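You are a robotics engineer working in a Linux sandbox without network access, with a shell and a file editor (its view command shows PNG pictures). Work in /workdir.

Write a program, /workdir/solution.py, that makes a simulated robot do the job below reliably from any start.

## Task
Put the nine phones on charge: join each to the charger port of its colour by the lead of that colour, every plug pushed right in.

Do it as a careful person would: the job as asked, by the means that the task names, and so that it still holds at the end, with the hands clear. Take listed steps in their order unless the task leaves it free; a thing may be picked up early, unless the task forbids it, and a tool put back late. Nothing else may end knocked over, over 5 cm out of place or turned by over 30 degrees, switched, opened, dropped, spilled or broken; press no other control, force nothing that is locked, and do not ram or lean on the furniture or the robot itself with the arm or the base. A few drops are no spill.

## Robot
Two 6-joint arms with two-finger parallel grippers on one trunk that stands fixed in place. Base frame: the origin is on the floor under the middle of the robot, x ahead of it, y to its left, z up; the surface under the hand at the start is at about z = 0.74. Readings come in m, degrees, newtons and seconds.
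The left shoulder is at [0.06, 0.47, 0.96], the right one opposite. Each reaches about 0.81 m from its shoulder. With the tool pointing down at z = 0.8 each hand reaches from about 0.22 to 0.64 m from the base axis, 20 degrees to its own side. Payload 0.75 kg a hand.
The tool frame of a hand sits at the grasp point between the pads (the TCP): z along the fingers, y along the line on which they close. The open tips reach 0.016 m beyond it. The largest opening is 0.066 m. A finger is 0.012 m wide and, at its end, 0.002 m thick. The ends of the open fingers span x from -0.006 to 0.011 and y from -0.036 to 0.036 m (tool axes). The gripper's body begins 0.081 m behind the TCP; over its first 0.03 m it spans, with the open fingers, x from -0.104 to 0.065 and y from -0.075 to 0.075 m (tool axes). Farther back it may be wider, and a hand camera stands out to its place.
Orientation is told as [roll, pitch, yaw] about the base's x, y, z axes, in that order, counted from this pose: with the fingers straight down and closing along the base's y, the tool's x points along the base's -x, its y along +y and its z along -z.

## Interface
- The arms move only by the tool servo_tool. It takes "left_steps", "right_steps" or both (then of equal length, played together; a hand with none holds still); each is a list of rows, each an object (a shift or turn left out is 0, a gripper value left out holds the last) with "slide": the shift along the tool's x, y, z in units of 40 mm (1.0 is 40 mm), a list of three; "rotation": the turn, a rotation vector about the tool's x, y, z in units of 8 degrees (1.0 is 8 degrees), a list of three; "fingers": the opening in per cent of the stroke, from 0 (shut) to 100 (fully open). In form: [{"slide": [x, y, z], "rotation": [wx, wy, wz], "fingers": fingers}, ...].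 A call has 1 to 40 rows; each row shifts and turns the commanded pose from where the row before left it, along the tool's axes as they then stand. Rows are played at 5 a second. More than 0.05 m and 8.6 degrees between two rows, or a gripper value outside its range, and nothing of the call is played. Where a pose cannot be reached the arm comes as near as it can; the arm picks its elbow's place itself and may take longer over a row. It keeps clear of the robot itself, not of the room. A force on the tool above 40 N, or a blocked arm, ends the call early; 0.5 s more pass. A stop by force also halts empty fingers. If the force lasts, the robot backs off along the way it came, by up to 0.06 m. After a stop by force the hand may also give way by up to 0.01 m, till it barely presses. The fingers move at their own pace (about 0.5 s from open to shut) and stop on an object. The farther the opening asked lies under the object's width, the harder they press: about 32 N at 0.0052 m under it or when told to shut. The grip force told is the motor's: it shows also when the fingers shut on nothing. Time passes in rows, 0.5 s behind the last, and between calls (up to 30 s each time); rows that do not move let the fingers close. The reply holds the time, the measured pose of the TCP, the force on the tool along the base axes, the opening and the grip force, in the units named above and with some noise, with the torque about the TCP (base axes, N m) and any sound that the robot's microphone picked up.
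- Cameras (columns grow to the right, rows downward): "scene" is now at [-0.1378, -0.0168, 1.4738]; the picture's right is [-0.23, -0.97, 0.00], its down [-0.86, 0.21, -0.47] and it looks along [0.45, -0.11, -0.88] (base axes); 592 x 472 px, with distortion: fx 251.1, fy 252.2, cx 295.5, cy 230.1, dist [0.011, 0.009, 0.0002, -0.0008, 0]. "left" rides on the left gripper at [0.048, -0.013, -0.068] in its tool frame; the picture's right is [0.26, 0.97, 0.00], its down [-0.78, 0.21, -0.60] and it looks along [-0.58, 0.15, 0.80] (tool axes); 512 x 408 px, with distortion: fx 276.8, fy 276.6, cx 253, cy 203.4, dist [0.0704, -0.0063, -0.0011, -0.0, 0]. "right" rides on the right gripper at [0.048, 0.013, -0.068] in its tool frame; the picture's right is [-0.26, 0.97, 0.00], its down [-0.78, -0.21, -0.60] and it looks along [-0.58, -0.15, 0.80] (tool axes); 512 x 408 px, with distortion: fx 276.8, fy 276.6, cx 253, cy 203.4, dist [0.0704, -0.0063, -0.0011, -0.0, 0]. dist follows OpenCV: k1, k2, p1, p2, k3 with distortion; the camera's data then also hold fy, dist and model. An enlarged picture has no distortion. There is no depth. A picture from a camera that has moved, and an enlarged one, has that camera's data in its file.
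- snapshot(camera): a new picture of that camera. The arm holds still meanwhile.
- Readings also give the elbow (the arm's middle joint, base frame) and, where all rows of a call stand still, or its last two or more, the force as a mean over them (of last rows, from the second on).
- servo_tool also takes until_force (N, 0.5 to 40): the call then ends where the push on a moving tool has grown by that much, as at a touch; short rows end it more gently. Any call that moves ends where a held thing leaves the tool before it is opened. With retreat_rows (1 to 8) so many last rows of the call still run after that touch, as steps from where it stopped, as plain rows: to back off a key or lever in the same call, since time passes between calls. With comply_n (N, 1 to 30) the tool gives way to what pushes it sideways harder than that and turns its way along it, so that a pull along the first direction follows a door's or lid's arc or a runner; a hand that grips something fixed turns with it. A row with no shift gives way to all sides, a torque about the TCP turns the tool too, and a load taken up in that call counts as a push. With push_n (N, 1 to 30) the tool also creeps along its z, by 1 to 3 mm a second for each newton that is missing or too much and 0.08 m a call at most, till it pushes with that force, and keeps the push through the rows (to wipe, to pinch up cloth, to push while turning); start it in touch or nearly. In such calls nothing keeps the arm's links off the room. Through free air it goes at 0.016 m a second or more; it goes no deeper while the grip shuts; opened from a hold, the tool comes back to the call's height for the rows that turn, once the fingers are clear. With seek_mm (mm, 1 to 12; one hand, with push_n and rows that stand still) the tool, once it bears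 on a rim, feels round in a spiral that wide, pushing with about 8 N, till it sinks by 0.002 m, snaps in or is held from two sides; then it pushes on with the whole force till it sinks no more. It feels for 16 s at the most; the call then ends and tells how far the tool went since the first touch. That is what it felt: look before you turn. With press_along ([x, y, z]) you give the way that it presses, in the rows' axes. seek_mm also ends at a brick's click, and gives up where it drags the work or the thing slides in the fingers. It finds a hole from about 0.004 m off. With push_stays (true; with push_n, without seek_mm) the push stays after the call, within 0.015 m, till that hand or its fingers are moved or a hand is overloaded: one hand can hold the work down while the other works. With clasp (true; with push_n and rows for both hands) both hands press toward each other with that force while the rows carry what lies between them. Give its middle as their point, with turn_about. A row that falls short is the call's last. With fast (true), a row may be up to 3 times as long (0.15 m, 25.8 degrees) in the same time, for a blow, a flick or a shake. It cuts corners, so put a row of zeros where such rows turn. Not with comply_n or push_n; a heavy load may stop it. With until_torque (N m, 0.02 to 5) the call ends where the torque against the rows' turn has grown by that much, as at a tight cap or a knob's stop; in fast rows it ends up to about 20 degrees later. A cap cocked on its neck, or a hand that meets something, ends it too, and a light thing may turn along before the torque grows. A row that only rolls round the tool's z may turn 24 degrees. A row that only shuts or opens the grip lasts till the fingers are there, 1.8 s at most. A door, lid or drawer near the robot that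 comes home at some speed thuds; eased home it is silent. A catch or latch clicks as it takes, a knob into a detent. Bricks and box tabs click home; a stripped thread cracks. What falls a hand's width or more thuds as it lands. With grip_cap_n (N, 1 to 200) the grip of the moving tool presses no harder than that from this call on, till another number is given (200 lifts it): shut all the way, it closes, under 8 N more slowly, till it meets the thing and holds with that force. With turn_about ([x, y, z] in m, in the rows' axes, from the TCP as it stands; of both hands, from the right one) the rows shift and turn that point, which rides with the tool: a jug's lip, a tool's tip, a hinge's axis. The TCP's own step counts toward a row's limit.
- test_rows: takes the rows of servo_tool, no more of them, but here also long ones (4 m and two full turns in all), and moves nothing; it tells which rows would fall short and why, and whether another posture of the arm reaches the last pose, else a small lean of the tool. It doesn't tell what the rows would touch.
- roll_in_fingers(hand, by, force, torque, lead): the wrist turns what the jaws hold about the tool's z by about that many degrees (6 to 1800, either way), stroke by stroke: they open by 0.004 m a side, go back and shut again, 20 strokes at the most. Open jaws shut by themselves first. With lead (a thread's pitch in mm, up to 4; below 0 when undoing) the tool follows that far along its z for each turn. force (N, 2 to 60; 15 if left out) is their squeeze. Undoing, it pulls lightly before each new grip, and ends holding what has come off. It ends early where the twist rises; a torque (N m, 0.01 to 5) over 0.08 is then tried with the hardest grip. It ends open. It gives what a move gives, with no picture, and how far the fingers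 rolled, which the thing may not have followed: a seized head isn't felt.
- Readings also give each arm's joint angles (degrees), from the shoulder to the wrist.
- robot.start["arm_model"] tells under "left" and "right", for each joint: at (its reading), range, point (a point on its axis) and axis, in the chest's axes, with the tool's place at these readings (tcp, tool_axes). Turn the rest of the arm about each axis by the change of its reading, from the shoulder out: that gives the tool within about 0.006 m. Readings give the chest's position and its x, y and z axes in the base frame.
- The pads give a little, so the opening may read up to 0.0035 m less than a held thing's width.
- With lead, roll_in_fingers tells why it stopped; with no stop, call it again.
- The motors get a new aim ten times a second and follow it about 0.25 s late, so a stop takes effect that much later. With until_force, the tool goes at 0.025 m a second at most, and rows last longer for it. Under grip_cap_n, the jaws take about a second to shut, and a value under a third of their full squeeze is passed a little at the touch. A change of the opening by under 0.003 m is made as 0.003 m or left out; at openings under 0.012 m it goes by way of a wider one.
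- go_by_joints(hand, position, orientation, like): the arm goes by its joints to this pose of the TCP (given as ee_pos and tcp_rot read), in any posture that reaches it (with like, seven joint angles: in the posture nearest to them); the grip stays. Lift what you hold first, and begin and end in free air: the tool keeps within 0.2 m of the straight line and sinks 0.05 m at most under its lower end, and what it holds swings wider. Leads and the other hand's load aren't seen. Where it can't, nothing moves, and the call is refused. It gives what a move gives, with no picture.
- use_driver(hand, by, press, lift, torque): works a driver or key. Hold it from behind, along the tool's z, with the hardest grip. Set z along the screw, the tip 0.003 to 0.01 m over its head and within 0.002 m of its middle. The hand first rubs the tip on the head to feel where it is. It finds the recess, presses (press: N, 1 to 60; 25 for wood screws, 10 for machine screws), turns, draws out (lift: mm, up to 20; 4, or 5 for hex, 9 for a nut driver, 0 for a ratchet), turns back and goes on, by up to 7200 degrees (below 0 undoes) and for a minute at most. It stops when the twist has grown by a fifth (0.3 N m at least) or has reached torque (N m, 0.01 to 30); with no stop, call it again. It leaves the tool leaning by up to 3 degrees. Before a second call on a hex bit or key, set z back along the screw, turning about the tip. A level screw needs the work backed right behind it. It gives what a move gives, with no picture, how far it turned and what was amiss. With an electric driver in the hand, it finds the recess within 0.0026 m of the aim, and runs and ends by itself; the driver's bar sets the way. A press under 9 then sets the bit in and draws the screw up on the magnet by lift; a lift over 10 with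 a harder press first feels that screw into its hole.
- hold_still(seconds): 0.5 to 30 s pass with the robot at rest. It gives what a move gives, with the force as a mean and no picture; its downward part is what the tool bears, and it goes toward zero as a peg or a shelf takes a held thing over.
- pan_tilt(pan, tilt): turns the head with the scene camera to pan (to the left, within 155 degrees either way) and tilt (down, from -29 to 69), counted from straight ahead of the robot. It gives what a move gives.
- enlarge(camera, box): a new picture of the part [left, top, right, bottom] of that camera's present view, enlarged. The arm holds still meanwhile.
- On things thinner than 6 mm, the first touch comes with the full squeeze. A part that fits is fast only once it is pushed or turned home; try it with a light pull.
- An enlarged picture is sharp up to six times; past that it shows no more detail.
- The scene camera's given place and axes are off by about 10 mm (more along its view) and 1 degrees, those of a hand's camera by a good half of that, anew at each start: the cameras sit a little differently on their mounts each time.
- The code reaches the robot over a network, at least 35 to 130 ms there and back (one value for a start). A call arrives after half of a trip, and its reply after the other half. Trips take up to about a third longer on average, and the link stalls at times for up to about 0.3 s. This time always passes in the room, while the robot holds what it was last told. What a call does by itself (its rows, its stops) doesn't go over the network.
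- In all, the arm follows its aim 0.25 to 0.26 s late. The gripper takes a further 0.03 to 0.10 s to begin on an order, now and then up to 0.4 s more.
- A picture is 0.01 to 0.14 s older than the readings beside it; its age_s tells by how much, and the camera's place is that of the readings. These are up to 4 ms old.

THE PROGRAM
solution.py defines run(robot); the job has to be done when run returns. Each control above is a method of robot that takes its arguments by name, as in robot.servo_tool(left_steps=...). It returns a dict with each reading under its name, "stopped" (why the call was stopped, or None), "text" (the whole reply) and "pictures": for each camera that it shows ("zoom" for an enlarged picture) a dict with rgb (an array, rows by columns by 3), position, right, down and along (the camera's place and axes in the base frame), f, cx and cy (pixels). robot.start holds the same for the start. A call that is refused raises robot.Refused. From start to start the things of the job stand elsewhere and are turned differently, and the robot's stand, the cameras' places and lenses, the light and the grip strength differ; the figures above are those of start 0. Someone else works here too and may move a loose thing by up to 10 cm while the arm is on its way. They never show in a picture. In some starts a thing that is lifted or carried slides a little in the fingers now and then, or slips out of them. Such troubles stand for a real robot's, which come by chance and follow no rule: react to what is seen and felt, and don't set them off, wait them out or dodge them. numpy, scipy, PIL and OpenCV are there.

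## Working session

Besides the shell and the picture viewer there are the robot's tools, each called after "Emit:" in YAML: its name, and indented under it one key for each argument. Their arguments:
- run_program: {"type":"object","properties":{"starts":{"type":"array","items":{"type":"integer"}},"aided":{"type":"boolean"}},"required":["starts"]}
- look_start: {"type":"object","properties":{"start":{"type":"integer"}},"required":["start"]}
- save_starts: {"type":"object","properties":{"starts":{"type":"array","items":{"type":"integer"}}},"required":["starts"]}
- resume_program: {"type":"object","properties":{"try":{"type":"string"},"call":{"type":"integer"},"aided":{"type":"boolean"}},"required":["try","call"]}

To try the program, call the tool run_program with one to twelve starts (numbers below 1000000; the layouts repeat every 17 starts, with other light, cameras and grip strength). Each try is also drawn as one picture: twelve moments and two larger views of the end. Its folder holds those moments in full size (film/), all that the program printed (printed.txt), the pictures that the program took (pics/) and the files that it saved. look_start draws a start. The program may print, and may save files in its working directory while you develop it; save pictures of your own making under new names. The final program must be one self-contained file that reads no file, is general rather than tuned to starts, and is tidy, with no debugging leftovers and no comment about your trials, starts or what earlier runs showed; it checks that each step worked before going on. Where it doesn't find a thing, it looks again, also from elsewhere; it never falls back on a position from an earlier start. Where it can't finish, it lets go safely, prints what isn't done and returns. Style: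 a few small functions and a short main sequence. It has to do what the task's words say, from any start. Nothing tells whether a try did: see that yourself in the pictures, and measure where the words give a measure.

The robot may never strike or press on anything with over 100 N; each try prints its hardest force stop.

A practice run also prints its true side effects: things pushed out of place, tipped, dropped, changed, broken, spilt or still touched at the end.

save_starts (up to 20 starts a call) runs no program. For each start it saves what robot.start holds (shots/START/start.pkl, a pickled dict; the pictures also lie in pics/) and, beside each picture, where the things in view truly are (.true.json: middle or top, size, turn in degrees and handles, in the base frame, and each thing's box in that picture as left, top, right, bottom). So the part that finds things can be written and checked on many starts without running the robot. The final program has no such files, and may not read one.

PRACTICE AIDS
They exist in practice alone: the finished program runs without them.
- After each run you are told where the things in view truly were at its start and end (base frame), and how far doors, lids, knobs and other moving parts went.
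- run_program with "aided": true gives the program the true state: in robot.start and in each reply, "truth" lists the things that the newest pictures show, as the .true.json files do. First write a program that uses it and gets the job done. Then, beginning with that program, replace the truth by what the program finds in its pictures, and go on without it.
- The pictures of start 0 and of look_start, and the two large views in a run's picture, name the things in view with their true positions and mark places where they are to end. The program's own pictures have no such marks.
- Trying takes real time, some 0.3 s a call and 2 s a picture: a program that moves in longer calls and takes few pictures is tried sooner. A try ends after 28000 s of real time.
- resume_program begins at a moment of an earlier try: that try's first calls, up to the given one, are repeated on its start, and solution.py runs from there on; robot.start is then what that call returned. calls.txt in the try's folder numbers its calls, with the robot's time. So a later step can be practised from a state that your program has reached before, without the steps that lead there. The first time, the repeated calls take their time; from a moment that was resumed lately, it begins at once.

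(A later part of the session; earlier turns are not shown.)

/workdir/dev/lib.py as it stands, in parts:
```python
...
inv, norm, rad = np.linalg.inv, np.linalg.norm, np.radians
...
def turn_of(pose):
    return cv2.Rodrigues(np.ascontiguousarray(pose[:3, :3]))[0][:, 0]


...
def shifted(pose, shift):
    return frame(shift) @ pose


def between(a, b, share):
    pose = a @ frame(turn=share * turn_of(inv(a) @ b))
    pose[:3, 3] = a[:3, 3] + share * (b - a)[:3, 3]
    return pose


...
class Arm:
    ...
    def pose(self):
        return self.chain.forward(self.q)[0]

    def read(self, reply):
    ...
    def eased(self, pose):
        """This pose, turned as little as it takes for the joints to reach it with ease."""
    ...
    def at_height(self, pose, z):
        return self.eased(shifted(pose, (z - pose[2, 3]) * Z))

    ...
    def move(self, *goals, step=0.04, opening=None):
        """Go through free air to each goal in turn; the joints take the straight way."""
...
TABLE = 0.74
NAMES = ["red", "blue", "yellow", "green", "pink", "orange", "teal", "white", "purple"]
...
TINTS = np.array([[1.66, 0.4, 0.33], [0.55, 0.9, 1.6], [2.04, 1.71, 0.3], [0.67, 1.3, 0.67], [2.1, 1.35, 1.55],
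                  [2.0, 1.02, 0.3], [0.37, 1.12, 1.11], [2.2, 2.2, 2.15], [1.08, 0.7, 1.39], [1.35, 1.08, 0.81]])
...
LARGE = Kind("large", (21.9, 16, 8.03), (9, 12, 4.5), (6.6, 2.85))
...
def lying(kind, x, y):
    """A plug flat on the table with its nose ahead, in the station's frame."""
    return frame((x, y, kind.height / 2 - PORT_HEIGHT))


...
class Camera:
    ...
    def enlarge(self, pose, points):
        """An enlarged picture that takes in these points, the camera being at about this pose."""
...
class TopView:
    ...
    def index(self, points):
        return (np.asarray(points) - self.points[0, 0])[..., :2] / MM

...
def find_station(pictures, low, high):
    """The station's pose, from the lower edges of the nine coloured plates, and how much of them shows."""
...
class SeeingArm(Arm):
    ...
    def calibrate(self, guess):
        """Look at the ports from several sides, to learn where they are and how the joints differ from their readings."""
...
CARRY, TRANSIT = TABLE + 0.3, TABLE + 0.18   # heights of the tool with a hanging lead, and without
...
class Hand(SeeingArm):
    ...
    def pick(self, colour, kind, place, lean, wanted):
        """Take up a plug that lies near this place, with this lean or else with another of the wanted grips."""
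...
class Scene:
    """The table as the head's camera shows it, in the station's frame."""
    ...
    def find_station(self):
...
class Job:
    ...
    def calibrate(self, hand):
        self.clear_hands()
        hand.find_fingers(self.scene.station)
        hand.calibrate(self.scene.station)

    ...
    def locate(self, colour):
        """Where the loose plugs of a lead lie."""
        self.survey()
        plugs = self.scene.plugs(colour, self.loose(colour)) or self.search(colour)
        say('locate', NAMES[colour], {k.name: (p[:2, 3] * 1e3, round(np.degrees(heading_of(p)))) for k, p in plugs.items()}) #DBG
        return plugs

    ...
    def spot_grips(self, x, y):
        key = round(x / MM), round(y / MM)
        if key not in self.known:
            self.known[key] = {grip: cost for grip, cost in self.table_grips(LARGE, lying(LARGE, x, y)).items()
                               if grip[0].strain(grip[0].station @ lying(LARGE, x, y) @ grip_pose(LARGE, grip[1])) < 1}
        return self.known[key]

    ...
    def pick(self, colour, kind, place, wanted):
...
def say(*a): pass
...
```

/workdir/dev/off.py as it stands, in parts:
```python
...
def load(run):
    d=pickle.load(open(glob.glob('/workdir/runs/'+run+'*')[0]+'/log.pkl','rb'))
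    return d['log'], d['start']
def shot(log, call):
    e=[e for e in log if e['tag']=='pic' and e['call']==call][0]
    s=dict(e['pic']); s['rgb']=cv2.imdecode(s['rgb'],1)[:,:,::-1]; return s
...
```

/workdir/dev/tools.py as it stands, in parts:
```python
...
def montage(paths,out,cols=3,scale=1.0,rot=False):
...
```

View /workdir/tmp/b.png

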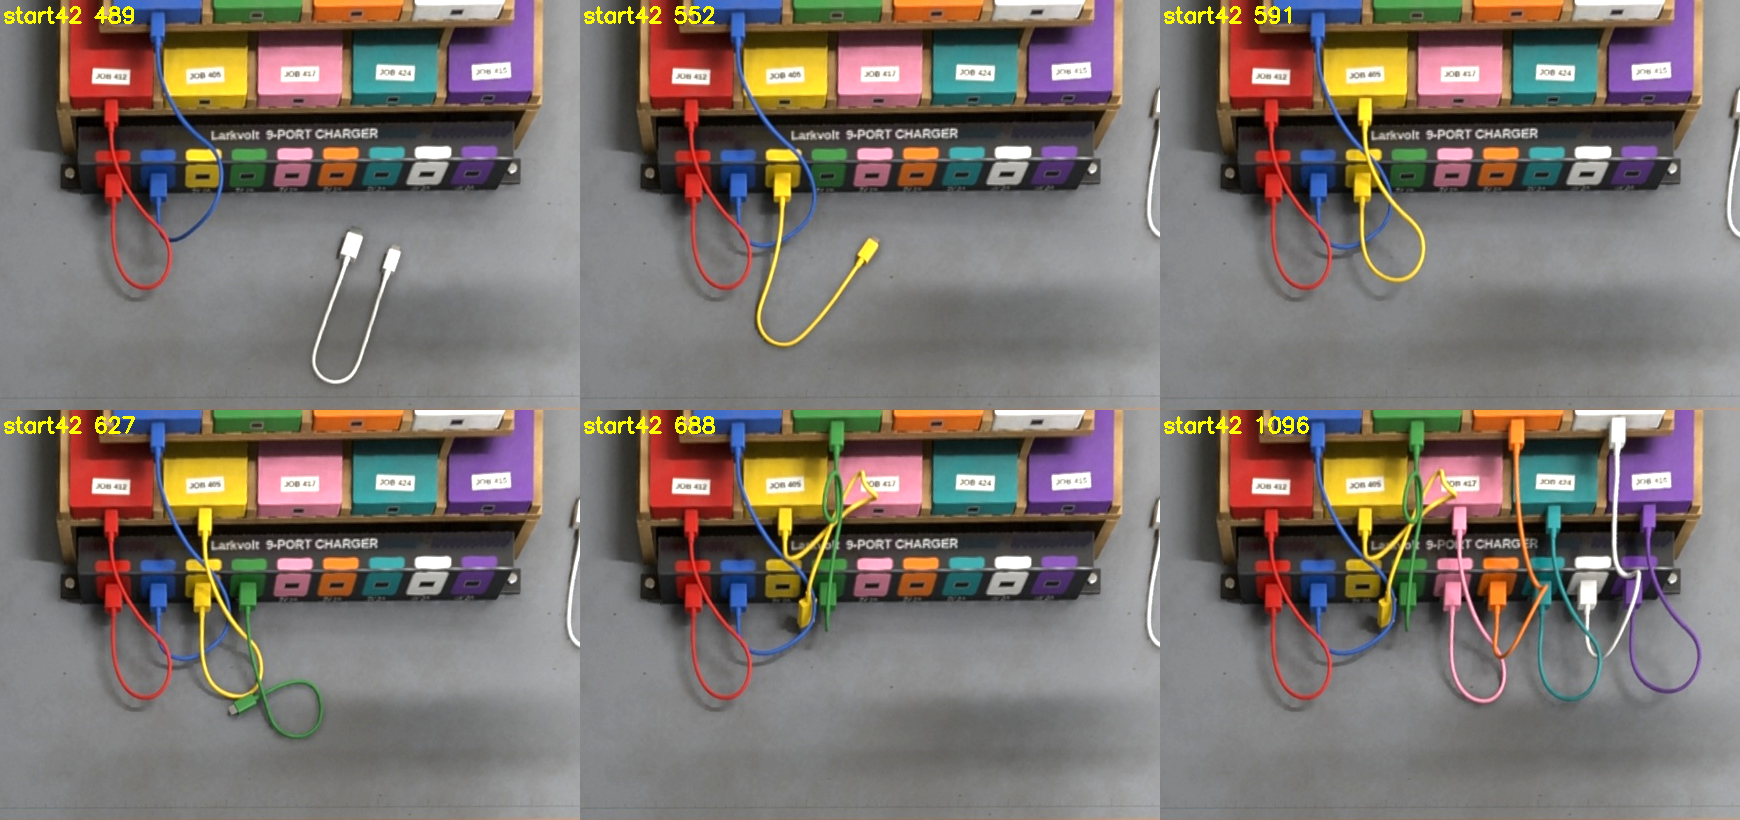

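```bash
cd /workdir/dev; cat > a23.py <<'EOF'
import re,glob,sys,numpy as np
N=["red", "blue", "yellow", "green", "pink", "orange", "teal", "white", "purple"]
for d in sorted(sum([glob.glob('/workdir/runs/%s_start*'%r) for r in sys.argv[1:]],[])):
    last=None
    for l in open(d+'/log.txt'):
        m=re.match(r"(\d+)\s+pick (\w+) (-?\d+) \[(.*?)\] \[(.*?)\]",l)
        if m: last=(m[2],int(m[3]),[float(v) for v in m[4].split()],float(m[5].split()[2]),col); continue
        m=re.match(r"(\d+) locate (\w+) (.*)",l)
        if m:
            col=m[2]; P={k:([float(v) for v in a.split(',')],int(h)) for k,a,h in re.findall(r"'(\w+)': \(array\(\[(.*?)\]\), (-?\d+)\)",m[3])}
            if last and last[4]==col and 'small' in P:
                L=P['large'][0] if 'large' in P else [0,(4-N.index(col))*43]
                print(d[-7:],m[1].rjust(4),col.ljust(6),last[0].ljust(5),'lean',str(last[1]).rjust(3),'from',np.round(last[2][:2]),'hd',round(last[3]),'to',np.round(L),'seat' if 'large' not in P else 'lay ','small',np.round(np.subtract(P['small'][0],L)),P['small'][1], '<<<' if P['small'][0][1]-L[1]>-25 else '')
            last=None
EOF
python a23.py 021 024 | cut -c1-130 | awk 'NR<=130'
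```

```text
start35   71 white  right lean  25 from [-80. -56.] hd -33 to [ 167. -287.] lay  small [ 33. -58.] 30 
start35  167 blue   right lean  20 from [  19. -262.] hd 15 to [-62. -33.] lay  small [-35. -33.] -18 
start35  393 green  right lean  20 from [  59. -398.] hd 10 to [-62. -35.] lay  small [-78. -72.] -60 
start35  528 pink   right lean  35 from [ -85. -143.] hd 4 to [0 0] seat small [-93. -96.] -60 
start35  690 orange right lean  35 from [-17. -91.] hd 0 to [  0 -43] seat small [-16. -58.] -6 
start35  707 orange right lean  40 from [ -16. -104.] hd -5 to [  0 -43] seat small [-13. -58.] -6 
start35  796 orange right lean  40 from [ -13. -104.] hd -5 to [  0 -43] seat small [-18. -58.] -6 
start35  885 orange right lean  40 from [ -17. -105.] hd -6 to [  0 -43] seat small [-18. -58.] -6 
start35  998 teal   left  lean  20 from [ 39. 366.] hd -25 to [ 62. 327.] lay  small [-27. -34.] -12 
start35 1019 teal   left  lean  20 from [ 61. 330.] hd -9 to [ 61. 327.] lay  small [ -8. -24.] 0 <<<
start35 1038 teal   left  lean  20 from [ 60. 331.] hd -7 to [ 60. 329.] lay  small [-43. -34.] -18 
start35 1062 teal   left  lean  20 from [ 60. 331.] hd -12 to [ 61. 329.] lay  small [-38. -26.] -12 
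start35 1081 teal   left  lean  20 from [ 61. 331.] hd -13 to [ 58. 328.] lay  small [-36. -28.] -12 
start35 1100 teal   left  lean  20 from [ 59. 331.] hd -14 to [ 64. 325.] lay  small [-11. -28.] -6 
start35 1119 teal   left  lean  20 from [ 63. 329.] hd -8 to [ 63. 327.] lay  small [ -5. -22.] 0 <<<
start35 1141 teal   left  lean  20 from [ 62. 331.] hd -9 to [ 63. 328.] lay  small [ -2. -26.] -6 
start35 1160 teal   left  lean  20 from [ 63. 332.] hd -8 to [ 61. 326.] lay  small [ -6. -21.] 0 <<<
start35 1179 teal   left  lean  20 from [ 61. 329.] hd -10 to [ 61. 330.] lay  small [  0. -23.] 0 <<<
start35 1198 teal   left  lean  20 from [ 61. 333.] hd -9 to [ 60. 327.] lay  small [-36. -25.] -12 <<<
start35 1222 teal   left  lean  20 from [ 61. 330.] hd -14 to [ 60. 326.] lay  small [-19. -30.] -12 
start35 1241 teal   left  lean  20 from [ 60. 329.] hd -11 to [ 59. 326.] lay  small [-52. -26.] -24 
start35 1260 teal   left  lean  20 from [ 59. 328.] hd -20 to [ 60. 326.] lay  small [-41. -29.] -18 
start35 1303 teal   left  lean  20 from [ 62. 331.] hd -7 to [ 63. 332.] lay  small [-28. -34.] -18 
start35 1323 teal   left  lean  20 from [ 63. 335.] hd -11 to [ 63. 331.] lay  small [-17. -35.] -12 
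start35 1506 white  right lean  30 from [ -42. -203.] hd -23 to [   0 -129] seat small [ -7. -56.] 0 
start35 1595 white  right lean  30 from [  -8. -186.] hd 0 to [   0 -129] seat small [-19. -57.] -6 
start35 1682 white  right lean  30 from [ -20. -189.] hd -6 to [   0 -129] seat small [ -5. -48.] 6 
start35 1771 white  right lean  30 from [  -7. -180.] hd 4 to [   0 -129] seat small [-12. -54.] 0 
start35 1857 purple right lean  30 from [ -94. -283.] hd 10 to [   0 -172] seat small [-113.  -91.] -66 
start35 1901 purple right lean  30 from [-114. -274.] hd -69 to [   0 -172] seat small [ -6. -40.] -6 
start35 1990 purple right lean  30 from [  -5. -214.] hd -4 to [   0 -172] seat small [-24. -50.] -12 
start38   67 white  right lean  30 from [-51. -39.] hd 13 to [ 212. -304.] lay  small [ -8. -60.] -18 
start38   89 teal   left  lean  25 from [ 84. 442.] hd -28 to [-64. -16.] lay  small [ -2. -49.] -12 
start38  110 teal   right lean  30 from [-61. -16.] hd -4 to [ 239. -500.] lay  small [  3. -37.] 0 
start38  234 red    left  lean  25 from [-33. 107.] hd -17 to [  0 172] seat small [-28. -54.] -12 
start38  321 red    left  lean  30 from [-26. 118.] hd -13 to [  0 172] seat small [-28. -55.] -18 
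start38  410 red    left  lean  25 from [-25. 118.] hd -16 to [  0 172] seat small [-29. -55.] -12 
start38  467 blue   right lean  30 from [  25. -294.] hd -23 to [-68. -18.] lay  small [-22. -48.] -18 
start38  587 blue   left  lean  30 from [-10. 104.] hd 10 to [  0 129] seat small [-16. -56.] -6 
start38  674 blue   left  lean  30 from [-13.  75.] hd -4 to [  0 129] seat small [-18. -56.] -6 
start38  761 blue   left  lean  30 from [-14.  74.] hd -6 to [  0 129] seat small [-18. -56.] -6 
start38  848 blue   left  lean  30 from [-15.  74.] hd -6 to [  0 129] seat small [ -7. -57.] -6 
start38 1059 yellow left  lean  25 from [-58.  -6.] hd -38 to [ 0 86] seat small [-25. -57.] -18 
start38 1146 yellow left  lean  30 from [-23.  29.] hd -17 to [ 0 86] seat small [-26. -54.] -12 
start38 1233 yellow left  lean  30 from [-25.  32.] hd -13 to [ 0 86] seat small [-27. -56.] -12 
start38 1320 yellow left  lean  30 from [-26.  30.] hd -15 to [ 0 86] seat small [-26. -52.] -12 
start38 1429 green  right lean  25 from [ 119. -386.] hd 31 to [-64. -14.] lay  small [-36.  43.] 60 <<<
start38 1551 green  left  lean  30 from [-52. -45.] hd -34 to [ 0 43] seat small [-19. -56.] -6 
start38 1638 green  left  lean  30 from [-15. -13.] hd -7 to [ 0 43] seat small [-20. -59.] -6 
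start38 1727 green  left  lean  30 from [-17. -16.] hd -9 to [ 0 43] seat small [-19. -58.] -6 
start38 1816 green  left  lean  30 from [-16. -15.] hd -8 to [ 0 43] seat small [-20. -61.] -12 
start38 1951 pink   right lean  30 from [ -37. -158.] hd -8 to [-62.   3.] lay  small [ -47. -104.] -48 
start38 1972 pink   right lean  30 from [-108. -102.] hd -52 to [-148.  -35.] lay  small [ 59. -68.] 24 
start38 2026 pink   left  lean  30 from [-17.  -8.] hd 23 to [0 0] seat small [-32. -61.] -18 
start38 2115 pink   left  lean  30 from [-31. -59.] hd -12 to [0 0] seat small [ -9. -63.] -6 
start38 2204 pink   left  lean  35 from [ -9. -62.] hd -6 to [0 0] seat small [-21. -57.] -12 
start38 2387 orange right lean  35 from [ -30. -121.] hd -19 to [  0 -43] seat small [-19. -57.] -6 
start38 2476 orange right lean  35 from [ -17. -102.] hd -8 to [  0 -43] seat small [-20. -61.] -12 
start38 2564 orange right lean  35 from [ -19. -105.] hd -10 to [  0 -43] seat small [-19. -61.] -12 
start38 2652 orange right lean  35 from [ -19. -105.] hd -10 to [  0 -43] seat small [-21. -62.] -12 
start38 3013 white  right lean  30 from [ -29. -195.] hd -14 to [   0 -129] seat small [-22. -64.] -12 
start38 3100 white  right lean  30 from [ -22. -192.] hd -11 to [   0 -129] seat small [-18. -58.] -6 
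start38 3189 white  right lean  30 from [ -18. -187.] hd -7 to [   0 -129] seat small [-20. -62.] -6 
start38 3276 white  right lean  30 from [ -20. -191.] hd -9 to [   0 -129] seat small [-20. -63.] -12 
start38 3384 purple right lean  30 from [-128. -362.] hd -29 to [   0 -172] seat small [-168. -382.] 138 
start38 3408 purple right lean  30 from [-149. -519.] hd -55 to [-110. -228.] lay  small [ 11. -35.] -6 
start38 3452 purple right lean  10 from [-110. -226.] hd 40 to [   0 -172] seat small [-35. -43.] -90 
start42  222 orange left  lean  30 from [193. 291.] hd -7 to [-78.  91.] lay  small [-62. -87.] -48 
start42  242 orange right lean  30 from [-74.  88.] hd -11 to [ -89. -512.] lay  small [-10. -50.] -12 
start42  266 teal   left  lean  30 from [ 92. 385.] hd 3 to [-79.  91.] lay  small [-19. -80.] -24 
start42  286 teal   right lean  30 from [-77.  89.] hd -2 to [ 249. -326.] lay  small [  0. -32.] 0 
start42  326 red    left  lean  30 from [-17. 315.] hd -12 to [-61. 169.] lay  small [-42. -74.] -36 
start42  379 pink   right lean  10 from [ -64. -199.] hd 27 to [  98. -386.] lay  small [-39. -77.] -30 
start42  398 pink   right lean  20 from [  92. -376.] hd -13 to [  98. -381.] lay  small [ -8. -54.] -6 
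start42  418 pink   right lean  20 from [  92. -370.] hd -7 to [  96. -385.] lay  small [ -3. -39.] 0 
start42  498 red    left  lean  30 from [-40. 169.] hd -5 to [  0 172] seat small [ -73. -108.] -42 
start42  591 red    left  lean  30 from [-72.  64.] hd -50 to [  0 172] seat small [-32. -54.] -18 
start42  735 blue   right lean  40 from [-19. 143.] hd 33 to [  0 129] seat small [-15.  19.] 24 <<<
start42  761 blue   right lean  40 from [-13. 147.] hd 25 to [  0 129] seat small [-21.  27.] 102 <<<
start42  782 yellow left  lean  35 from [-112.  428.] hd -10 to [-130.  423.] lay  small [ -7. -42.] -6 
start42  800 yellow left  lean  30 from [-113.  428.] hd -11 to [-129.  423.] lay  small [ -8. -42.] -6 
start42  821 yellow left  lean  30 from [-122.  387.] hd -11 to [-69. 286.] lay  small [  2. -25.] 12 <<<
start42  841 yellow left  lean  30 from [-59. 267.] hd 13 to [-74. 307.] lay  small [  7. -40.] 18 
start42  862 yellow left  lean  30 from [-60. 273.] hd 18 to [-78. 316.] lay  small [  8. -48.] 18 
start42  886 yellow left  lean  30 from [-61. 273.] hd 15 to [-71. 309.] lay  small [  3. -42.] 18 
start42  905 yellow left  lean  30 from [-61. 272.] hd 14 to [-78. 300.] lay  small [  9. -35.] 24 
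start42  938 yellow left  lean  30 from [-68. 306.] hd 10 to [-90.  51.] lay  small [-62. -49.] -42 
start42 1002 white  right lean  20 from [-46. -65.] hd -18 to [  98. -296.] lay  small [ -6. -26.] 0 
start42 1047 green  right lean  30 from [ 151. -402.] hd 30 to [ 0 43] seat small [-20.  28.] 48 <<<
start42 1064 green  right lean  30 from [-19.  70.] hd 41 to [ 0 43] seat small [-18.  27.] 42 <<<
start42 1081 green  right lean  30 from [-17.  71.] hd 41 to [ 0 43] seat small [-18.  26.] 42 <<<
start42 1098 green  right lean  30 from [-17.  70.] hd 43 to [ 0 43] seat small [-19.  26.] 48 <<<
start42 1221 orange right lean  20 from [ -91. -496.] hd -10 to [  0 -43] seat small [-174.  -80.] -96 
start47   69 white  left  lean  30 from [-35. 120.] hd -11 to [-60.  -5.] lay  small [-93. -74.] -60 
start47   88 white  right lean  30 from [-60.  -4.] hd -22 to [ 210. -442.] lay  small [-15. -53.] -18 
start47  112 orange left  lean  30 from [103. 327.] hd 35 to [-63.   1.] lay  small [-16. -41.] -12 
start47  132 orange right lean  20 from [-61.   2.] hd -13 to [  92. -499.] lay  small [  0. -32.] 0 
start47  154 teal   left  lean  10 from [  1. 461.] hd 10 to [-65.  13.] lay  small [ -6. -60.] -18 
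start47  175 teal   right lean   0 from [-62.  16.] hd -10 to [ -89. -440.] lay  small [  2. -61.] -18 
start47  269 blue   right lean  20 from [  62. -284.] hd 22 to [-64.  -2.] lay  small [-30.   6.] 0 <<<
start47  310 blue   left  lean  30 from [-60.  -0.] hd -6 to [  0 129] seat small [-88. -98.] -54 
start47  485 yellow left  lean  30 from [-25.  23.] hd -14 to [ 0 86] seat small [-26. -58.] -18 
start47 1055 purple right lean  30 from [ -85. -354.] hd -22 to [ -31. -174.] lay  small [-12. -86.] -18 
start47 1111 purple right lean  30 from [ -15. -215.] hd -2 to [   0 -172] seat small [-22. -49.] -12 
start38   72 white  right lean  30 from [-51. -39.] hd 12 to [ 213. -302.] lay  small [ -9. -64.] -18 
start38   94 teal   left  lean  25 from [ 83. 443.] hd -28 to [-64. -16.] lay  small [ -1. -48.] -12 
start38  113 teal   right lean  30 from [-60. -16.] hd -5 to [ 243. -499.] lay  small [  4. -41.] -6 
start38  155 red    left  lean  10 from [-143.  273.] hd -26 to [  0 172] seat small [-47. -98.] -30 
start38  217 blue   right lean  30 from [  24. -294.] hd -23 to [-66. -17.] lay  small [-26. -55.] -24 
start38  266 blue   left  lean  30 from [-64. -17.] hd -14 to [  0 129] seat small [ -59. -109.] -36 
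start38  356 yellow left  lean  10 from [-22. 457.] hd 4 to [ 0 86] seat small [-11.  16.] 36 <<<
start38  398 green  right lean  25 from [ 118. -388.] hd 31 to [-65. -16.] lay  small [-24.  35.] 48 <<<
start38  437 green  left  lean  30 from [-61. -15.] hd 0 to [ 0 43] seat small [ -65. -123.] -48 
start38  514 pink   right lean  30 from [ -37. -158.] hd -8 to [0 0] seat small [ -63. -115.] -48 
start38  592 orange left  lean  40 from [276. 271.] hd -32 to [  0 -43] seat small [ -54. -101.] -36 
start38  683 teal   right lean  30 from [ 240. -497.] hd -4 to [  0 -86] seat small [ -21. -116.] -60 
start38  761 white  right lean  30 from [ 209. -300.] hd -5 to [   0 -129] seat small [ -86. -117.] -54 
start38  849 purple right lean  30 from [-130. -361.] hd -29 to [   0 -172] seat small [ -85. -129.] -54 
start42   68 orange left  lean  30 from [171. 296.] hd -4 to [-65. 105.] lay  small [-74. -67.] -54 
start42   89 orange right lean  30 from [-61. 101.] hd -22 to [ -86. -511.] lay  small [-83. -89.] -60 
start42  114 teal   left  lean  30 from [ 65. 386.] hd 7 to [-63. 108.] lay  small [-10. -66.] -18 
start42  133 teal   right lean  30 from [-60. 106.] hd -6 to [ 248. -327.] lay  small [  2. -33.] 0 
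start42  179 red    left  lean  30 from [-44. 312.] hd -9 to [  0 172] seat small [ -56. -103.] -36 
start42  270 pink   right lean  10 from [ -64. -200.] hd 27 to [  99. -387.] lay  small [-51. -87.] -36 
start42  289 pink   right lean  20 from [  92. -376.] hd -12 to [  97. -384.] lay  small [ -9. -54.] -12 
start42  308 pink   right lean  20 from [  90. -374.] hd -10 to [  97. -383.] lay  small [ -7. -45.] -6 
start42  327 pink   right lean  20 from [  90. -372.] hd -9 to [ 101. -377.] lay  small [ -8. -51.] 0 
start42  346 pink   right lean  10 from [  94. -367.] hd -8 to [  97. -381.] lay  small [-24. -39.] -174 
start42  365 pink   right lean  20 from [  90. -371.] hd -8 to [  98. -384.] lay  small [ -9. -53.] -6 
start42  384 pink   right lean  20 from [  91. -373.] hd -11 to [  97. -380.] lay  small [ -4. -51.] -6 
```

```bash
cd /workdir; cat build.sh; cat dev/e14.py
```

```text
#!/bin/bash
# ./build.sh final | dev | path/to/experiment.py
cd /workdir
parts=$(ls src/[a-z]_*.py)
if [ "$1" = final ]; then cat $parts | grep -v '#DBG' > solution.py
elif [ "$1" = dev ]; then (cat $parts src/dbg.py; echo 'run = _wrap(run)') > solution.py
else (cat $parts src/dbg.py $1; echo 'run = _wrap(run)') > solution.py; fi
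(cat $parts; echo 'def say(*a): pass'; echo 'U = np.array([1e3, 1e3, 1e3, 57.3, 57.3, 57.3])'; echo 'def note(*a, **k): pass') > dev/lib.py
python -m py_compile solution.py

VARIANTS = [
 [(.04,0,.19,0),(0,0,.055,0)],
 [(.04,0,.19,0),(0,0,.02,0),(0,0,.055,0)],
 [(.07,0,.19,0),(-.04,0,.06,0),(0,0,.055,0)],
 [(.07,0,.21,0),(-.05,0,.12,0),(-.04,0,.04,0),(0,0,.055,0)],
 [(.04,-.08,.19,0),(0,0,.055,0)],
 [(.07,-.07,.19,0),(-.02,0,.055,0),(0,0,.055,0)],
 [(.07,-.05,.21,0),(.0,-.05,.14,0),(-.03,0.01,.055,0),(0,0,.055,0)],
 [(.04,0,.19,-40),(-.01,0,.10,-30),(0,0,.055,0)],
 [(.07,-.03,.19,-40),(-.02,0,.09,-30),(0,0,.055,0)],
 [(.07,-.04,.21,0),(0,.03,.10,0),(0,0,.055,0)],
]
def tail(robot, h, colour, tag):
    r = robot.snapshot(camera='scene')
    t = [x for x in r['truth'] if x['name'] == NAMES[colour] + ' large plug']
    if t:
        t = t[0]; say(tag, (np.array(t['centre']) - (h.pose @ h.held)[:3, 3]) * [1e3, 1e3, 0] + [0, 0, (t['centre'][2] - TABLE) * 1e3], 'heading', (t['yaw'] + 270) % 360 - 180, 'tilt', t['tilt'])
    else: say(tag, 'hidden')

def run(robot):
    job = Job(robot); h = job.right
    job.calibrate(h); job.left.station = h.station.copy()
    job.left.table_grips = job.left.port_grips = lambda *a: {}
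    job.survey()
    order = list(np.roll([1, 4, 3], int(abs(robot.start['left_ee_pos'][1]) * 1e4) % 3))
    for colour in order:
        plugs = job.scene.plugs(colour, [SMALL, LARGE])
        if SMALL in plugs and common(h.table_grips(SMALL, plugs[SMALL]), h.port_grips(7, SMALL)): break
    say('colour', NAMES[colour])
    h = job.pick(colour, SMALL, plugs[SMALL], h.table_grips(SMALL, plugs[SMALL]), h.port_grips(7, SMALL))
    free = min(np.arange(-.2, -.05, .02), key=lambda y: len(job.scene.patch((-.2, y - .02), (0, y + .15))))
    place = lying(SMALL, -.04, free)
    def at(dx, dy, z, turn):
        return h.eased(h.station @ frame((dx, dy, z)) @ place @ frame(turn=rad(turn) * Z) @ inv(h.held))
    h.move(h.at_height(h.pose, TABLE + 0.12), h.at_height(h.pose, CARRY), at(.04, 0, .28, 0))
    for z in (.28, .23, .2, .18, .16, .14, .12, .09):
        h.move(at(.04, 0, z, 0), step=.02); tail(robot, h, colour, 'hang %.2f' % z)
    for k, v in enumerate(VARIANTS):
        h.move(h.at_height(h.pose, CARRY), at(v[0][0], v[0][1], .28, v[0][3]), at(*v[0]))
        h.move(*[at(*w) for w in v[1:]], step=.02)
        tail(robot, h, colour, 'V%d' % k)
```

```bash
cd /workdir; cat > dev/e15.py <<'EOF'

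def tail(robot, h, colour, tag):
    r = robot.enlarge(camera='scene', box=[200, 100, 450, 300])
    t = [x for x in r['truth'] if x['name'] == NAMES[colour] + ' small plug']
    if t:
        t = t[0]; say(tag, (np.array(t['centre']) - (h.pose @ h.held)[:3, 3]) * [1e3, 1e3, 0] + [0, 0, (t['centre'][2] - TABLE) * 1e3], 'heading', (t['yaw'] + 270) % 360 - 180, 'tilt', t['tilt'], 'T', r.get('time'))
    else: say(tag, 'hidden')

def run(robot):
    job = Job(robot); h = job.right
    job.find_station()
    job.calibrate(h); job.left.station = h.station.copy()
    job.left.table_grips = job.left.port_grips = lambda *a: {}
    colour = 3
    plugs = job.locate(colour)
    place = lying(LARGE, -.06, -.015)
    h = job.pick(colour, LARGE, plugs[LARGE], job.spot_grips(-.06, -.015))
    goal = h.station @ place @ inv(h.held)
    top = shifted(goal, (0.04, 0, 0.19))
    path = [h.pose, top]
    lane = h.station[0, 3]
    path[1:1] = [shifted(end, (lane - end[0, 3]) * X) for end in path if end[0, 3] > lane + 0.05]
    h.move(h.at_height(h.pose, TABLE + 0.12), *[h.at_height(pose, CARRY) for pose in path])
    say('time', h.reply['time'], h.pose[:3, 3], np.degrees(turn_of(h.pose @ h.held)))
    for k in range(16): tail(robot, h, colour, 'top %d' % k)
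    h.read(robot.hold_still(seconds=3)); say('time', h.reply['time'])
    for k in range(8): tail(robot, h, colour, 'top later %d' % k)
    h.read(robot.hold_still(seconds=.5)); say('time', h.reply['time'])
    for z in (.25, .22, .19, .16, .13):
        h.move(h.eased(shifted(goal, (.04, 0, z))), step=.02); tail(robot, h, colour, 'hang %.2f' % z)
    h.move(*[h.eased(between(top, goal, share)) for share in (0.45, 0.9)], step=0.02)
    tail(robot, h, colour, 'down')
EOF
./build.sh dev/e15.py
```

```text
(no output)
```

Emit:
run_program:
  starts: [38,63]
  aided: true

```text
start 38: the program ran to its end; ended at 58 s after 76 calls; force stops 0; side effects: ch green lead a is still touched; ch green lead a does not stay where it was left; picture: runs/025_start38/film.png
truly, at the start (base frame, m): red charging lead middle [0.245, 0.325, 0.742]; red large plug middle [0.325, 0.309, 0.744], turned -116.0 degrees; red small plug middle [0.305, 0.272, 0.743], turned -116.0 degrees; blue charging lead middle [0.412, -0.247, 0.742]; blue large plug middle [0.493, -0.258, 0.744], turned -112.0 degrees; blue small plug middle [0.475, -0.296, 0.743], turned -112.0 degrees; yellow charging lead middle [0.368, 0.459, 0.742]; yellow large plug middle [0.445, 0.485, 0.744], turned -86.0 degrees; yellow small plug middle [0.446, 0.443, 0.743], turned -86.0 degrees; green charging lead middle [0.533, -0.423, 0.742]; green large plug middle [0.589, -0.364, 0.744], turned -58.0 degrees; green small plug middle [0.609, -0.401, 0.743], turned -58.0 degrees; pink charging lead middle [0.351, -0.136, 0.742]; pink large plug middle [0.432, -0.126, 0.744], turned -98.0 degrees; pink small plug middle [0.424, -0.167, 0.743], turned -98.0 degrees; orange charging lead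 middle [0.668, 0.33, 0.742]
truly, at the end (base frame, m): red charging lead middle [0.245, 0.325, 0.742]; red large plug middle [0.325, 0.309, 0.744], turned -116.0 degrees; red small plug middle [0.305, 0.272, 0.743], turned -116.0 degrees; blue charging lead middle [0.412, -0.247, 0.742]; yellow charging lead middle [0.368, 0.459, 0.742]; yellow large plug middle [0.445, 0.485, 0.744], turned -86.0 degrees; yellow small plug middle [0.446, 0.443, 0.743], turned -86.0 degrees; green charging lead middle [0.325, 0.029, 0.748]; green large plug middle [0.414, 0.013, 0.765], turned -90.0 degrees; green small plug middle [0.371, -0.011, 0.746], turned -102.0 degrees; pink charging lead middle [0.351, -0.136, 0.742]; pink large plug middle [0.432, -0.126, 0.744], turned -98.0 degrees; pink small plug middle [0.424, -0.167, 0.743], turned -98.0 degrees; orange charging lead middle [0.668, 0.33, 0.742]; orange large plug middle [0.746, 0.306, 0.744], turned -122.0 degrees; orange small plug middle [0.722, 0.271, 0.743], turned -122.0 degrees

start 63: the program ran to its end; ended at 30 s after 28 calls; force stops 0; side effects: none; picture: runs/025_start63/film.png
truly, at the start (base frame, m): red charging lead middle [0.346, 0.242, 0.742]; red large plug middle [0.422, 0.272, 0.744], turned -83.0 degrees; red small plug middle [0.425, 0.23, 0.743], turned -83.0 degrees; blue charging lead middle [0.447, -0.186, 0.742]; blue large plug middle [0.528, -0.179, 0.744], turned -100.0 degrees; blue small plug middle [0.519, -0.22, 0.743], turned -100.0 degrees; yellow charging lead middle [0.341, 0.477, 0.742]; yellow large plug middle [0.409, 0.523, 0.744], turned -71.0 degrees; yellow small plug middle [0.42, 0.482, 0.743], turned -71.0 degrees; green charging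 lead middle [0.467, -0.322, 0.742]; green large plug middle [0.536, -0.277, 0.744], turned -72.0 degrees; green small plug middle [0.547, -0.318, 0.743], turned -72.0 degrees; pink charging lead middle [0.245, -0.179, 0.741]; pink large plug middle [0.311, -0.131, 0.744], turned -69.0 degrees; pink small plug middle [0.324, -0.171, 0.743], turned -69.0 degrees; orange charging lead middle [0.472, 0.374, 0.742]
truly, at the end (base frame, m): red charging lead middle [0.346, 0.242, 0.742]; red large plug middle [0.422, 0.272, 0.744], turned -83.0 degrees; red small plug middle [0.425, 0.23, 0.743], turned -83.0 degrees; blue charging lead middle [0.447, -0.186, 0.742]; blue large plug middle [0.528, -0.179, 0.744], turned -100.0 degrees; blue small plug middle [0.519, -0.22, 0.743], turned -100.0 degrees; yellow charging lead middle [0.341, 0.477, 0.742]; yellow large plug middle [0.409, 0.523, 0.744], turned -71.0 degrees; yellow small plug middle [0.42, 0.482, 0.743], turned -71.0 degrees; green charging lead middle [0.467, -0.322, 0.742]; green large plug middle [0.536, -0.277, 0.744], turned -72.0 degrees; green small plug middle [0.547, -0.318, 0.743], turned -72.0 degrees; pink charging lead middle [0.245, -0.179, 0.741]; pink large plug middle [0.311, -0.131, 0.744], turned -69.0 degrees; pink small plug middle [0.324, -0.171, 0.743], turned -69.0 degrees; orange charging lead middle [0.472, 0.374, 0.742]
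Traceback (most recent call last):
  File "solution.py", line 1505, in run
    try: main(Spy(robot))
         ~~~~^^^^^^^^^^^^
  File "solution.py", line 1529, in run
    h = job.pick(colour, LARGE, plugs[LARGE], job.spot_grips(-.06, -.015))
  File "solution.py", line 1290, in pick
    hand, lean = grip = cheapest(common(self.handles(colour, kind, place), wanted))
                        ~~~~~~~~^^^^^^^^^^^^^^^^^^^^^^^^^^^^^^^^^^^^^^^^^^^^^^^^^^^
  File "solution.py", line 852, in cheapest
    raise Trouble("no grip fits")
<run_path>.Trouble: no grip fits
```

```bash
cd /workdir; cut -c1-170 runs/025_start38/log.txt; cut -c1-170 runs/025_start63/log.txt | head -12
```

```text
15    fingers 1.0 [ 0.69 -0.86  2.82] [(np.float64(0.86), array([ 0.9 , -1.01,  2.29])), (np.float64(0.81), array([ 0.56, -1.11,  2.97]))]
18 right view 0 7 7 0.02444286385709659 [-0.04  0.06  0.03  1.04  0.07  0.25] [480.9   28.51 761.  ] 0.031317267956995035
20 right view 0 7 13 0.10830899539795275 [-0.01  0.17  0.3   0.32 -0.28  0.94] [482.1   27.97 761.  ] -0.032254020720134016
22 right view 25 7 20 0.18963138654892467 [-0.02 -0.    0.5   0.55 -0.34  0.74] [480.84  27.55 761.  ] -0.020989554486285252
24 right view -30 8 26 0.5425357384426259 [-0.16  0.37 -0.04  0.59 -0.66  0.2 ] [481.89  30.97 761.  ] 0.37895126297844584
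28 locate green {'large': (array([ 119.48, -389.52]), 30), 'small': (array([ 139.6 , -426.04]), 30)}
31    fit 0.94 [ 2.19  0.44 -2.23 -0.04 -0.13  1.76]
31    spot 0.9 [-1.29  1.41 -2.23]
31   pick right 25 [ 118.21 -388.11  -19.22] [-0.   -0.13 31.38]
33    fit 0.86 [-0.06  0.02  0.64  0.24  0.64  0.  ]
35    at grip [-1.34  0.25  0.53  0.01  0.03 -0.19] [0.9, -1.5, 3.4]
38 time 43.2 [0.44 0.02 1.04] [ 2.45 -4.81 13.25]
39 top 0 [-95.67  20.24  65.  ] heading -139.0 tilt 8 T None
40 top 1 [-95.67  17.24  64.  ] heading -140.0 tilt 7 T None
41 top 2 [-94.67  14.24  63.  ] heading -140.0 tilt 6 T None
42 top 3 [-93.67  11.24  63.  ] heading -139.0 tilt 6 T None
43 top 4 [-92.67   8.24  62.  ] heading -137.0 tilt 6 T None
44 top 5 [-92.67   5.24  62.  ] heading -134.0 tilt 5 T None
45 top 6 [-91.67   2.24  62.  ] heading -132.0 tilt 5 T None
46 top 7 [-90.67   0.24  62.  ] heading -131.0 tilt 5 T None
47 top 8 [-89.67  -1.76  62.  ] heading -130.0 tilt 5 T None
48 top 9 [-89.67  -4.76  62.  ] heading -129.0 tilt 5 T None
49 top 10 [-88.67  -5.76  62.  ] heading -129.0 tilt 5 T None
50 top 11 [-87.67  -7.76  62.  ] heading -130.0 tilt 5 T None
51 top 12 [-87.67  -9.76  62.  ] heading -130.0 tilt 5 T None
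52 top 13 [-86.67 -10.76  62.  ] heading -130.0 tilt 5 T None
53 top 14 [-86.67 -12.76  62.  ] heading -130.0 tilt 5 T None
54 top 15 [-85.67 -13.76  62.  ] heading -130.0 tilt 6 T None
55 time 48.3
56 top later 0 [-77.28 -36.07  65.  ] heading -126.0 tilt 11 T None
57 top later 1 [-77.28 -36.07  65.  ] heading -126.0 tilt 11 T None
58 top later 2 [-77.28 -36.07  65.  ] heading -126.0 tilt 11 T None
59 top later 3 [-77.28 -36.07  65.  ] heading -126.0 tilt 11 T None
60 top later 4 [-77.28 -36.07  65.  ] heading -126.0 tilt 11 T None
61 top later 5 [-77.28 -36.07  65.  ] heading -126.0 tilt 11 T None
62 top later 6 [-77.28 -36.07  65.  ] heading -126.0 tilt 11 T None
63 top later 7 [-77.28 -36.07  65.  ] heading -126.0 tilt 11 T None
64 time 50.1
66 hang 0.25 [-80.57 -32.99  40.  ] heading -110.0 tilt 12 T None
68 hang 0.22 [-80.89 -35.42  18.  ] heading -118.0 tilt 18 T None
70 hang 0.19 [-83.43 -33.6   17.  ] heading -101.0 tilt 26 T None
72 hang 0.16 [-83.24 -31.07  17.  ] heading -74.0 tilt 32 T None
74 hang 0.13 [-85.51 -29.83  17.  ] heading -64.0 tilt 39 T None
76 down [-58.92 -23.42   7.  ] heading -12.0 tilt 93 T None
76 real 129 cpu 7
15    fingers 1.0 [ 2.13  4.25 -2.65] [(np.float64(0.91), array([ 1.77,  4.19, -2.09])), (np.float64(0.79), array([ 1.5 ,  4.16, -1.62]))]
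18 right view 0 6 5 0.43730639448264275 [-0.23 -0.28 -0.18  6.69 -0.37  3.39] [471.3   90.44 761.  ] 0.2728756032218605
20 right view 0 5 9 0.574161368366911 [-0.47 -0.07  0.19  5.67 -1.44  3.45] [474.3  90.9 761. ] 1.0079834316041252
22 right view 25 5 15 0.30709908779330325 [-0.59 -0.02  0.07  5.82 -1.36  2.97] [473.78  90.13 761.  ] 1.3829579009726212
24 right view -30 8 17 0.5513031912378552 [-0.67 -0.01  0.13  5.75 -1.22  2.85] [473.16  88.45 761.  ] 1.62058325316471
28 locate green {'large': (array([  62.41, -352.62]), 18), 'small': (array([  72.44, -391.93]), 18)}
28 Traceback (most recent call last):
  File "solution.py", line 1505, in run
    try: main(Spy(robot))
         ~~~~^^^^^^^^^^^^
  File "solution.py", line 1529, in run
    h = job.pick(colour, LARGE, plugs[LARGE], job.spot_grips(-.06, -.015))
```

```bash
cd /workdir/dev; awk '$1>=244 && $1<=330' ../runs/024_start42/log.txt | cut -c1-150 | grep -vE " fit " | head -40; cat > a24.py <<'EOF'
from off import *
from tools import montage
import sys
def survey(log,call):
    calls=[e['call'] for e in log if e['tag']=='survey']; c=min(calls,key=lambda k:abs(k-call))
    class R:
        def __init__(s): s.q=[]
        def pan_tilt(s,**k): pass
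        def snapshot(s,**k): return dict(pictures=dict(scene=shot(log,s.q.pop(0))))
        def enlarge(s,**k): return dict(pictures=dict(zoom=shot(log,s.q.pop(0))))
    r=R(); sc=Scene(r); r.q=[e['call'] for e in log if e['tag']=='pic' and e['cam']=='scene'][:5]
    sc.find_station(); r.q=[c-2,c-1,c]; return sc
if __name__=='__main__':
    ims=[]
    for a in sys.argv[1:]:
        if '_' in a: log,_=load(a); continue
        sc=survey(log,int(a)); sc.survey([])
        pal=np.r_[np.clip(TINTS[:9]*115,0,255),[[40,40,40]]][:,::-1].astype('u1')
        ims+= [np.clip(sc.view.rgb[::-1,::-1,::-1]*110,0,255).astype('u1'), pal[sc.leads][::-1,::-1]]
    montage(ims,'/workdir/tmp/a.png',1,1.2)
EOF
python a24.py 024_start42 289
```

```text
244 === JOIN blue 277.8 170.9
251 locate pink {'large': (array([ -64.  , -205.55]), 24), 'small': (array([ -50.4 , -245.04]), 30)}
251 relay pink True 7.2 large [ 0.09 -0.38]
254    spot 0.85 [-0.48  5.85 -1.3 ]
254   pick right 10 [ -64.41 -199.7   -18.29] [-0.16  0.6  27.23]
258    at grip [ 0.26  0.21 -0.29 -0.01 -0.24  0.07] [1.5, 0.6, 3.5]
270 locate pink {'large': (array([  98.89, -387.14]), -6), 'small': (array([  48.03, -473.83]), -36)}
270 relay pink True 6.2 large [ 0.09 -0.38]
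273    spot 0.88 [-7.35 10.73 -2.75]
273   pick right 20 [  91.67 -376.32  -19.74] [  0.06   3.92 -12.04]
277    at grip [-0.03  1.2   0.15 -0.13 -0.05  0.  ] [-6.2, 0.5, 2.4]
289 locate pink {'large': (array([  96.89, -384.14]), -6), 'small': (array([  87.71, -438.06]), -12)}
289 relay pink True 6.2 large [ 0.09 -0.38]
292    spot 0.88 [-6.58 10.18 -2.65]
292   pick right 20 [  90.43 -373.89  -19.63] [  0.12   4.64 -10.07]
296    at grip [-0.25 -0.01  1.03  0.39  0.19  0.18] [-9.6, 0.2, 2.1]
308 locate pink {'large': (array([  96.89, -383.14]), -6), 'small': (array([  89.87, -428.04]), -6)}
308 relay pink True 6.2 large [ 0.09 -0.38]
311    spot 0.9 [-6.55 10.6  -2.54]
311   pick right 20 [  90.47 -372.47  -19.53] [ 0.06  5.43 -8.74]
316    at grip [-0.73 -0.11  0.16 -0.09  0.07  0.23] [1.5, 0.8, 3.5]
318    width 0.0069
318 TROUBLE the pink large plug is not in the fingers
321 === JOIN blue 281.9 365.0
327 locate pink {'large': (array([ 100.95, -377.  ]), 0), 'small': (array([  92.93, -428.  ]), 0)}
327 relay pink True 9.2 large [ 0.09 -0.38]
330    spot 0.88 [-6.94  9.67 -3.19]
330   pick right 10 [  94.13 -367.25  -20.17] [ 0.2   5.36 -8.43]
```

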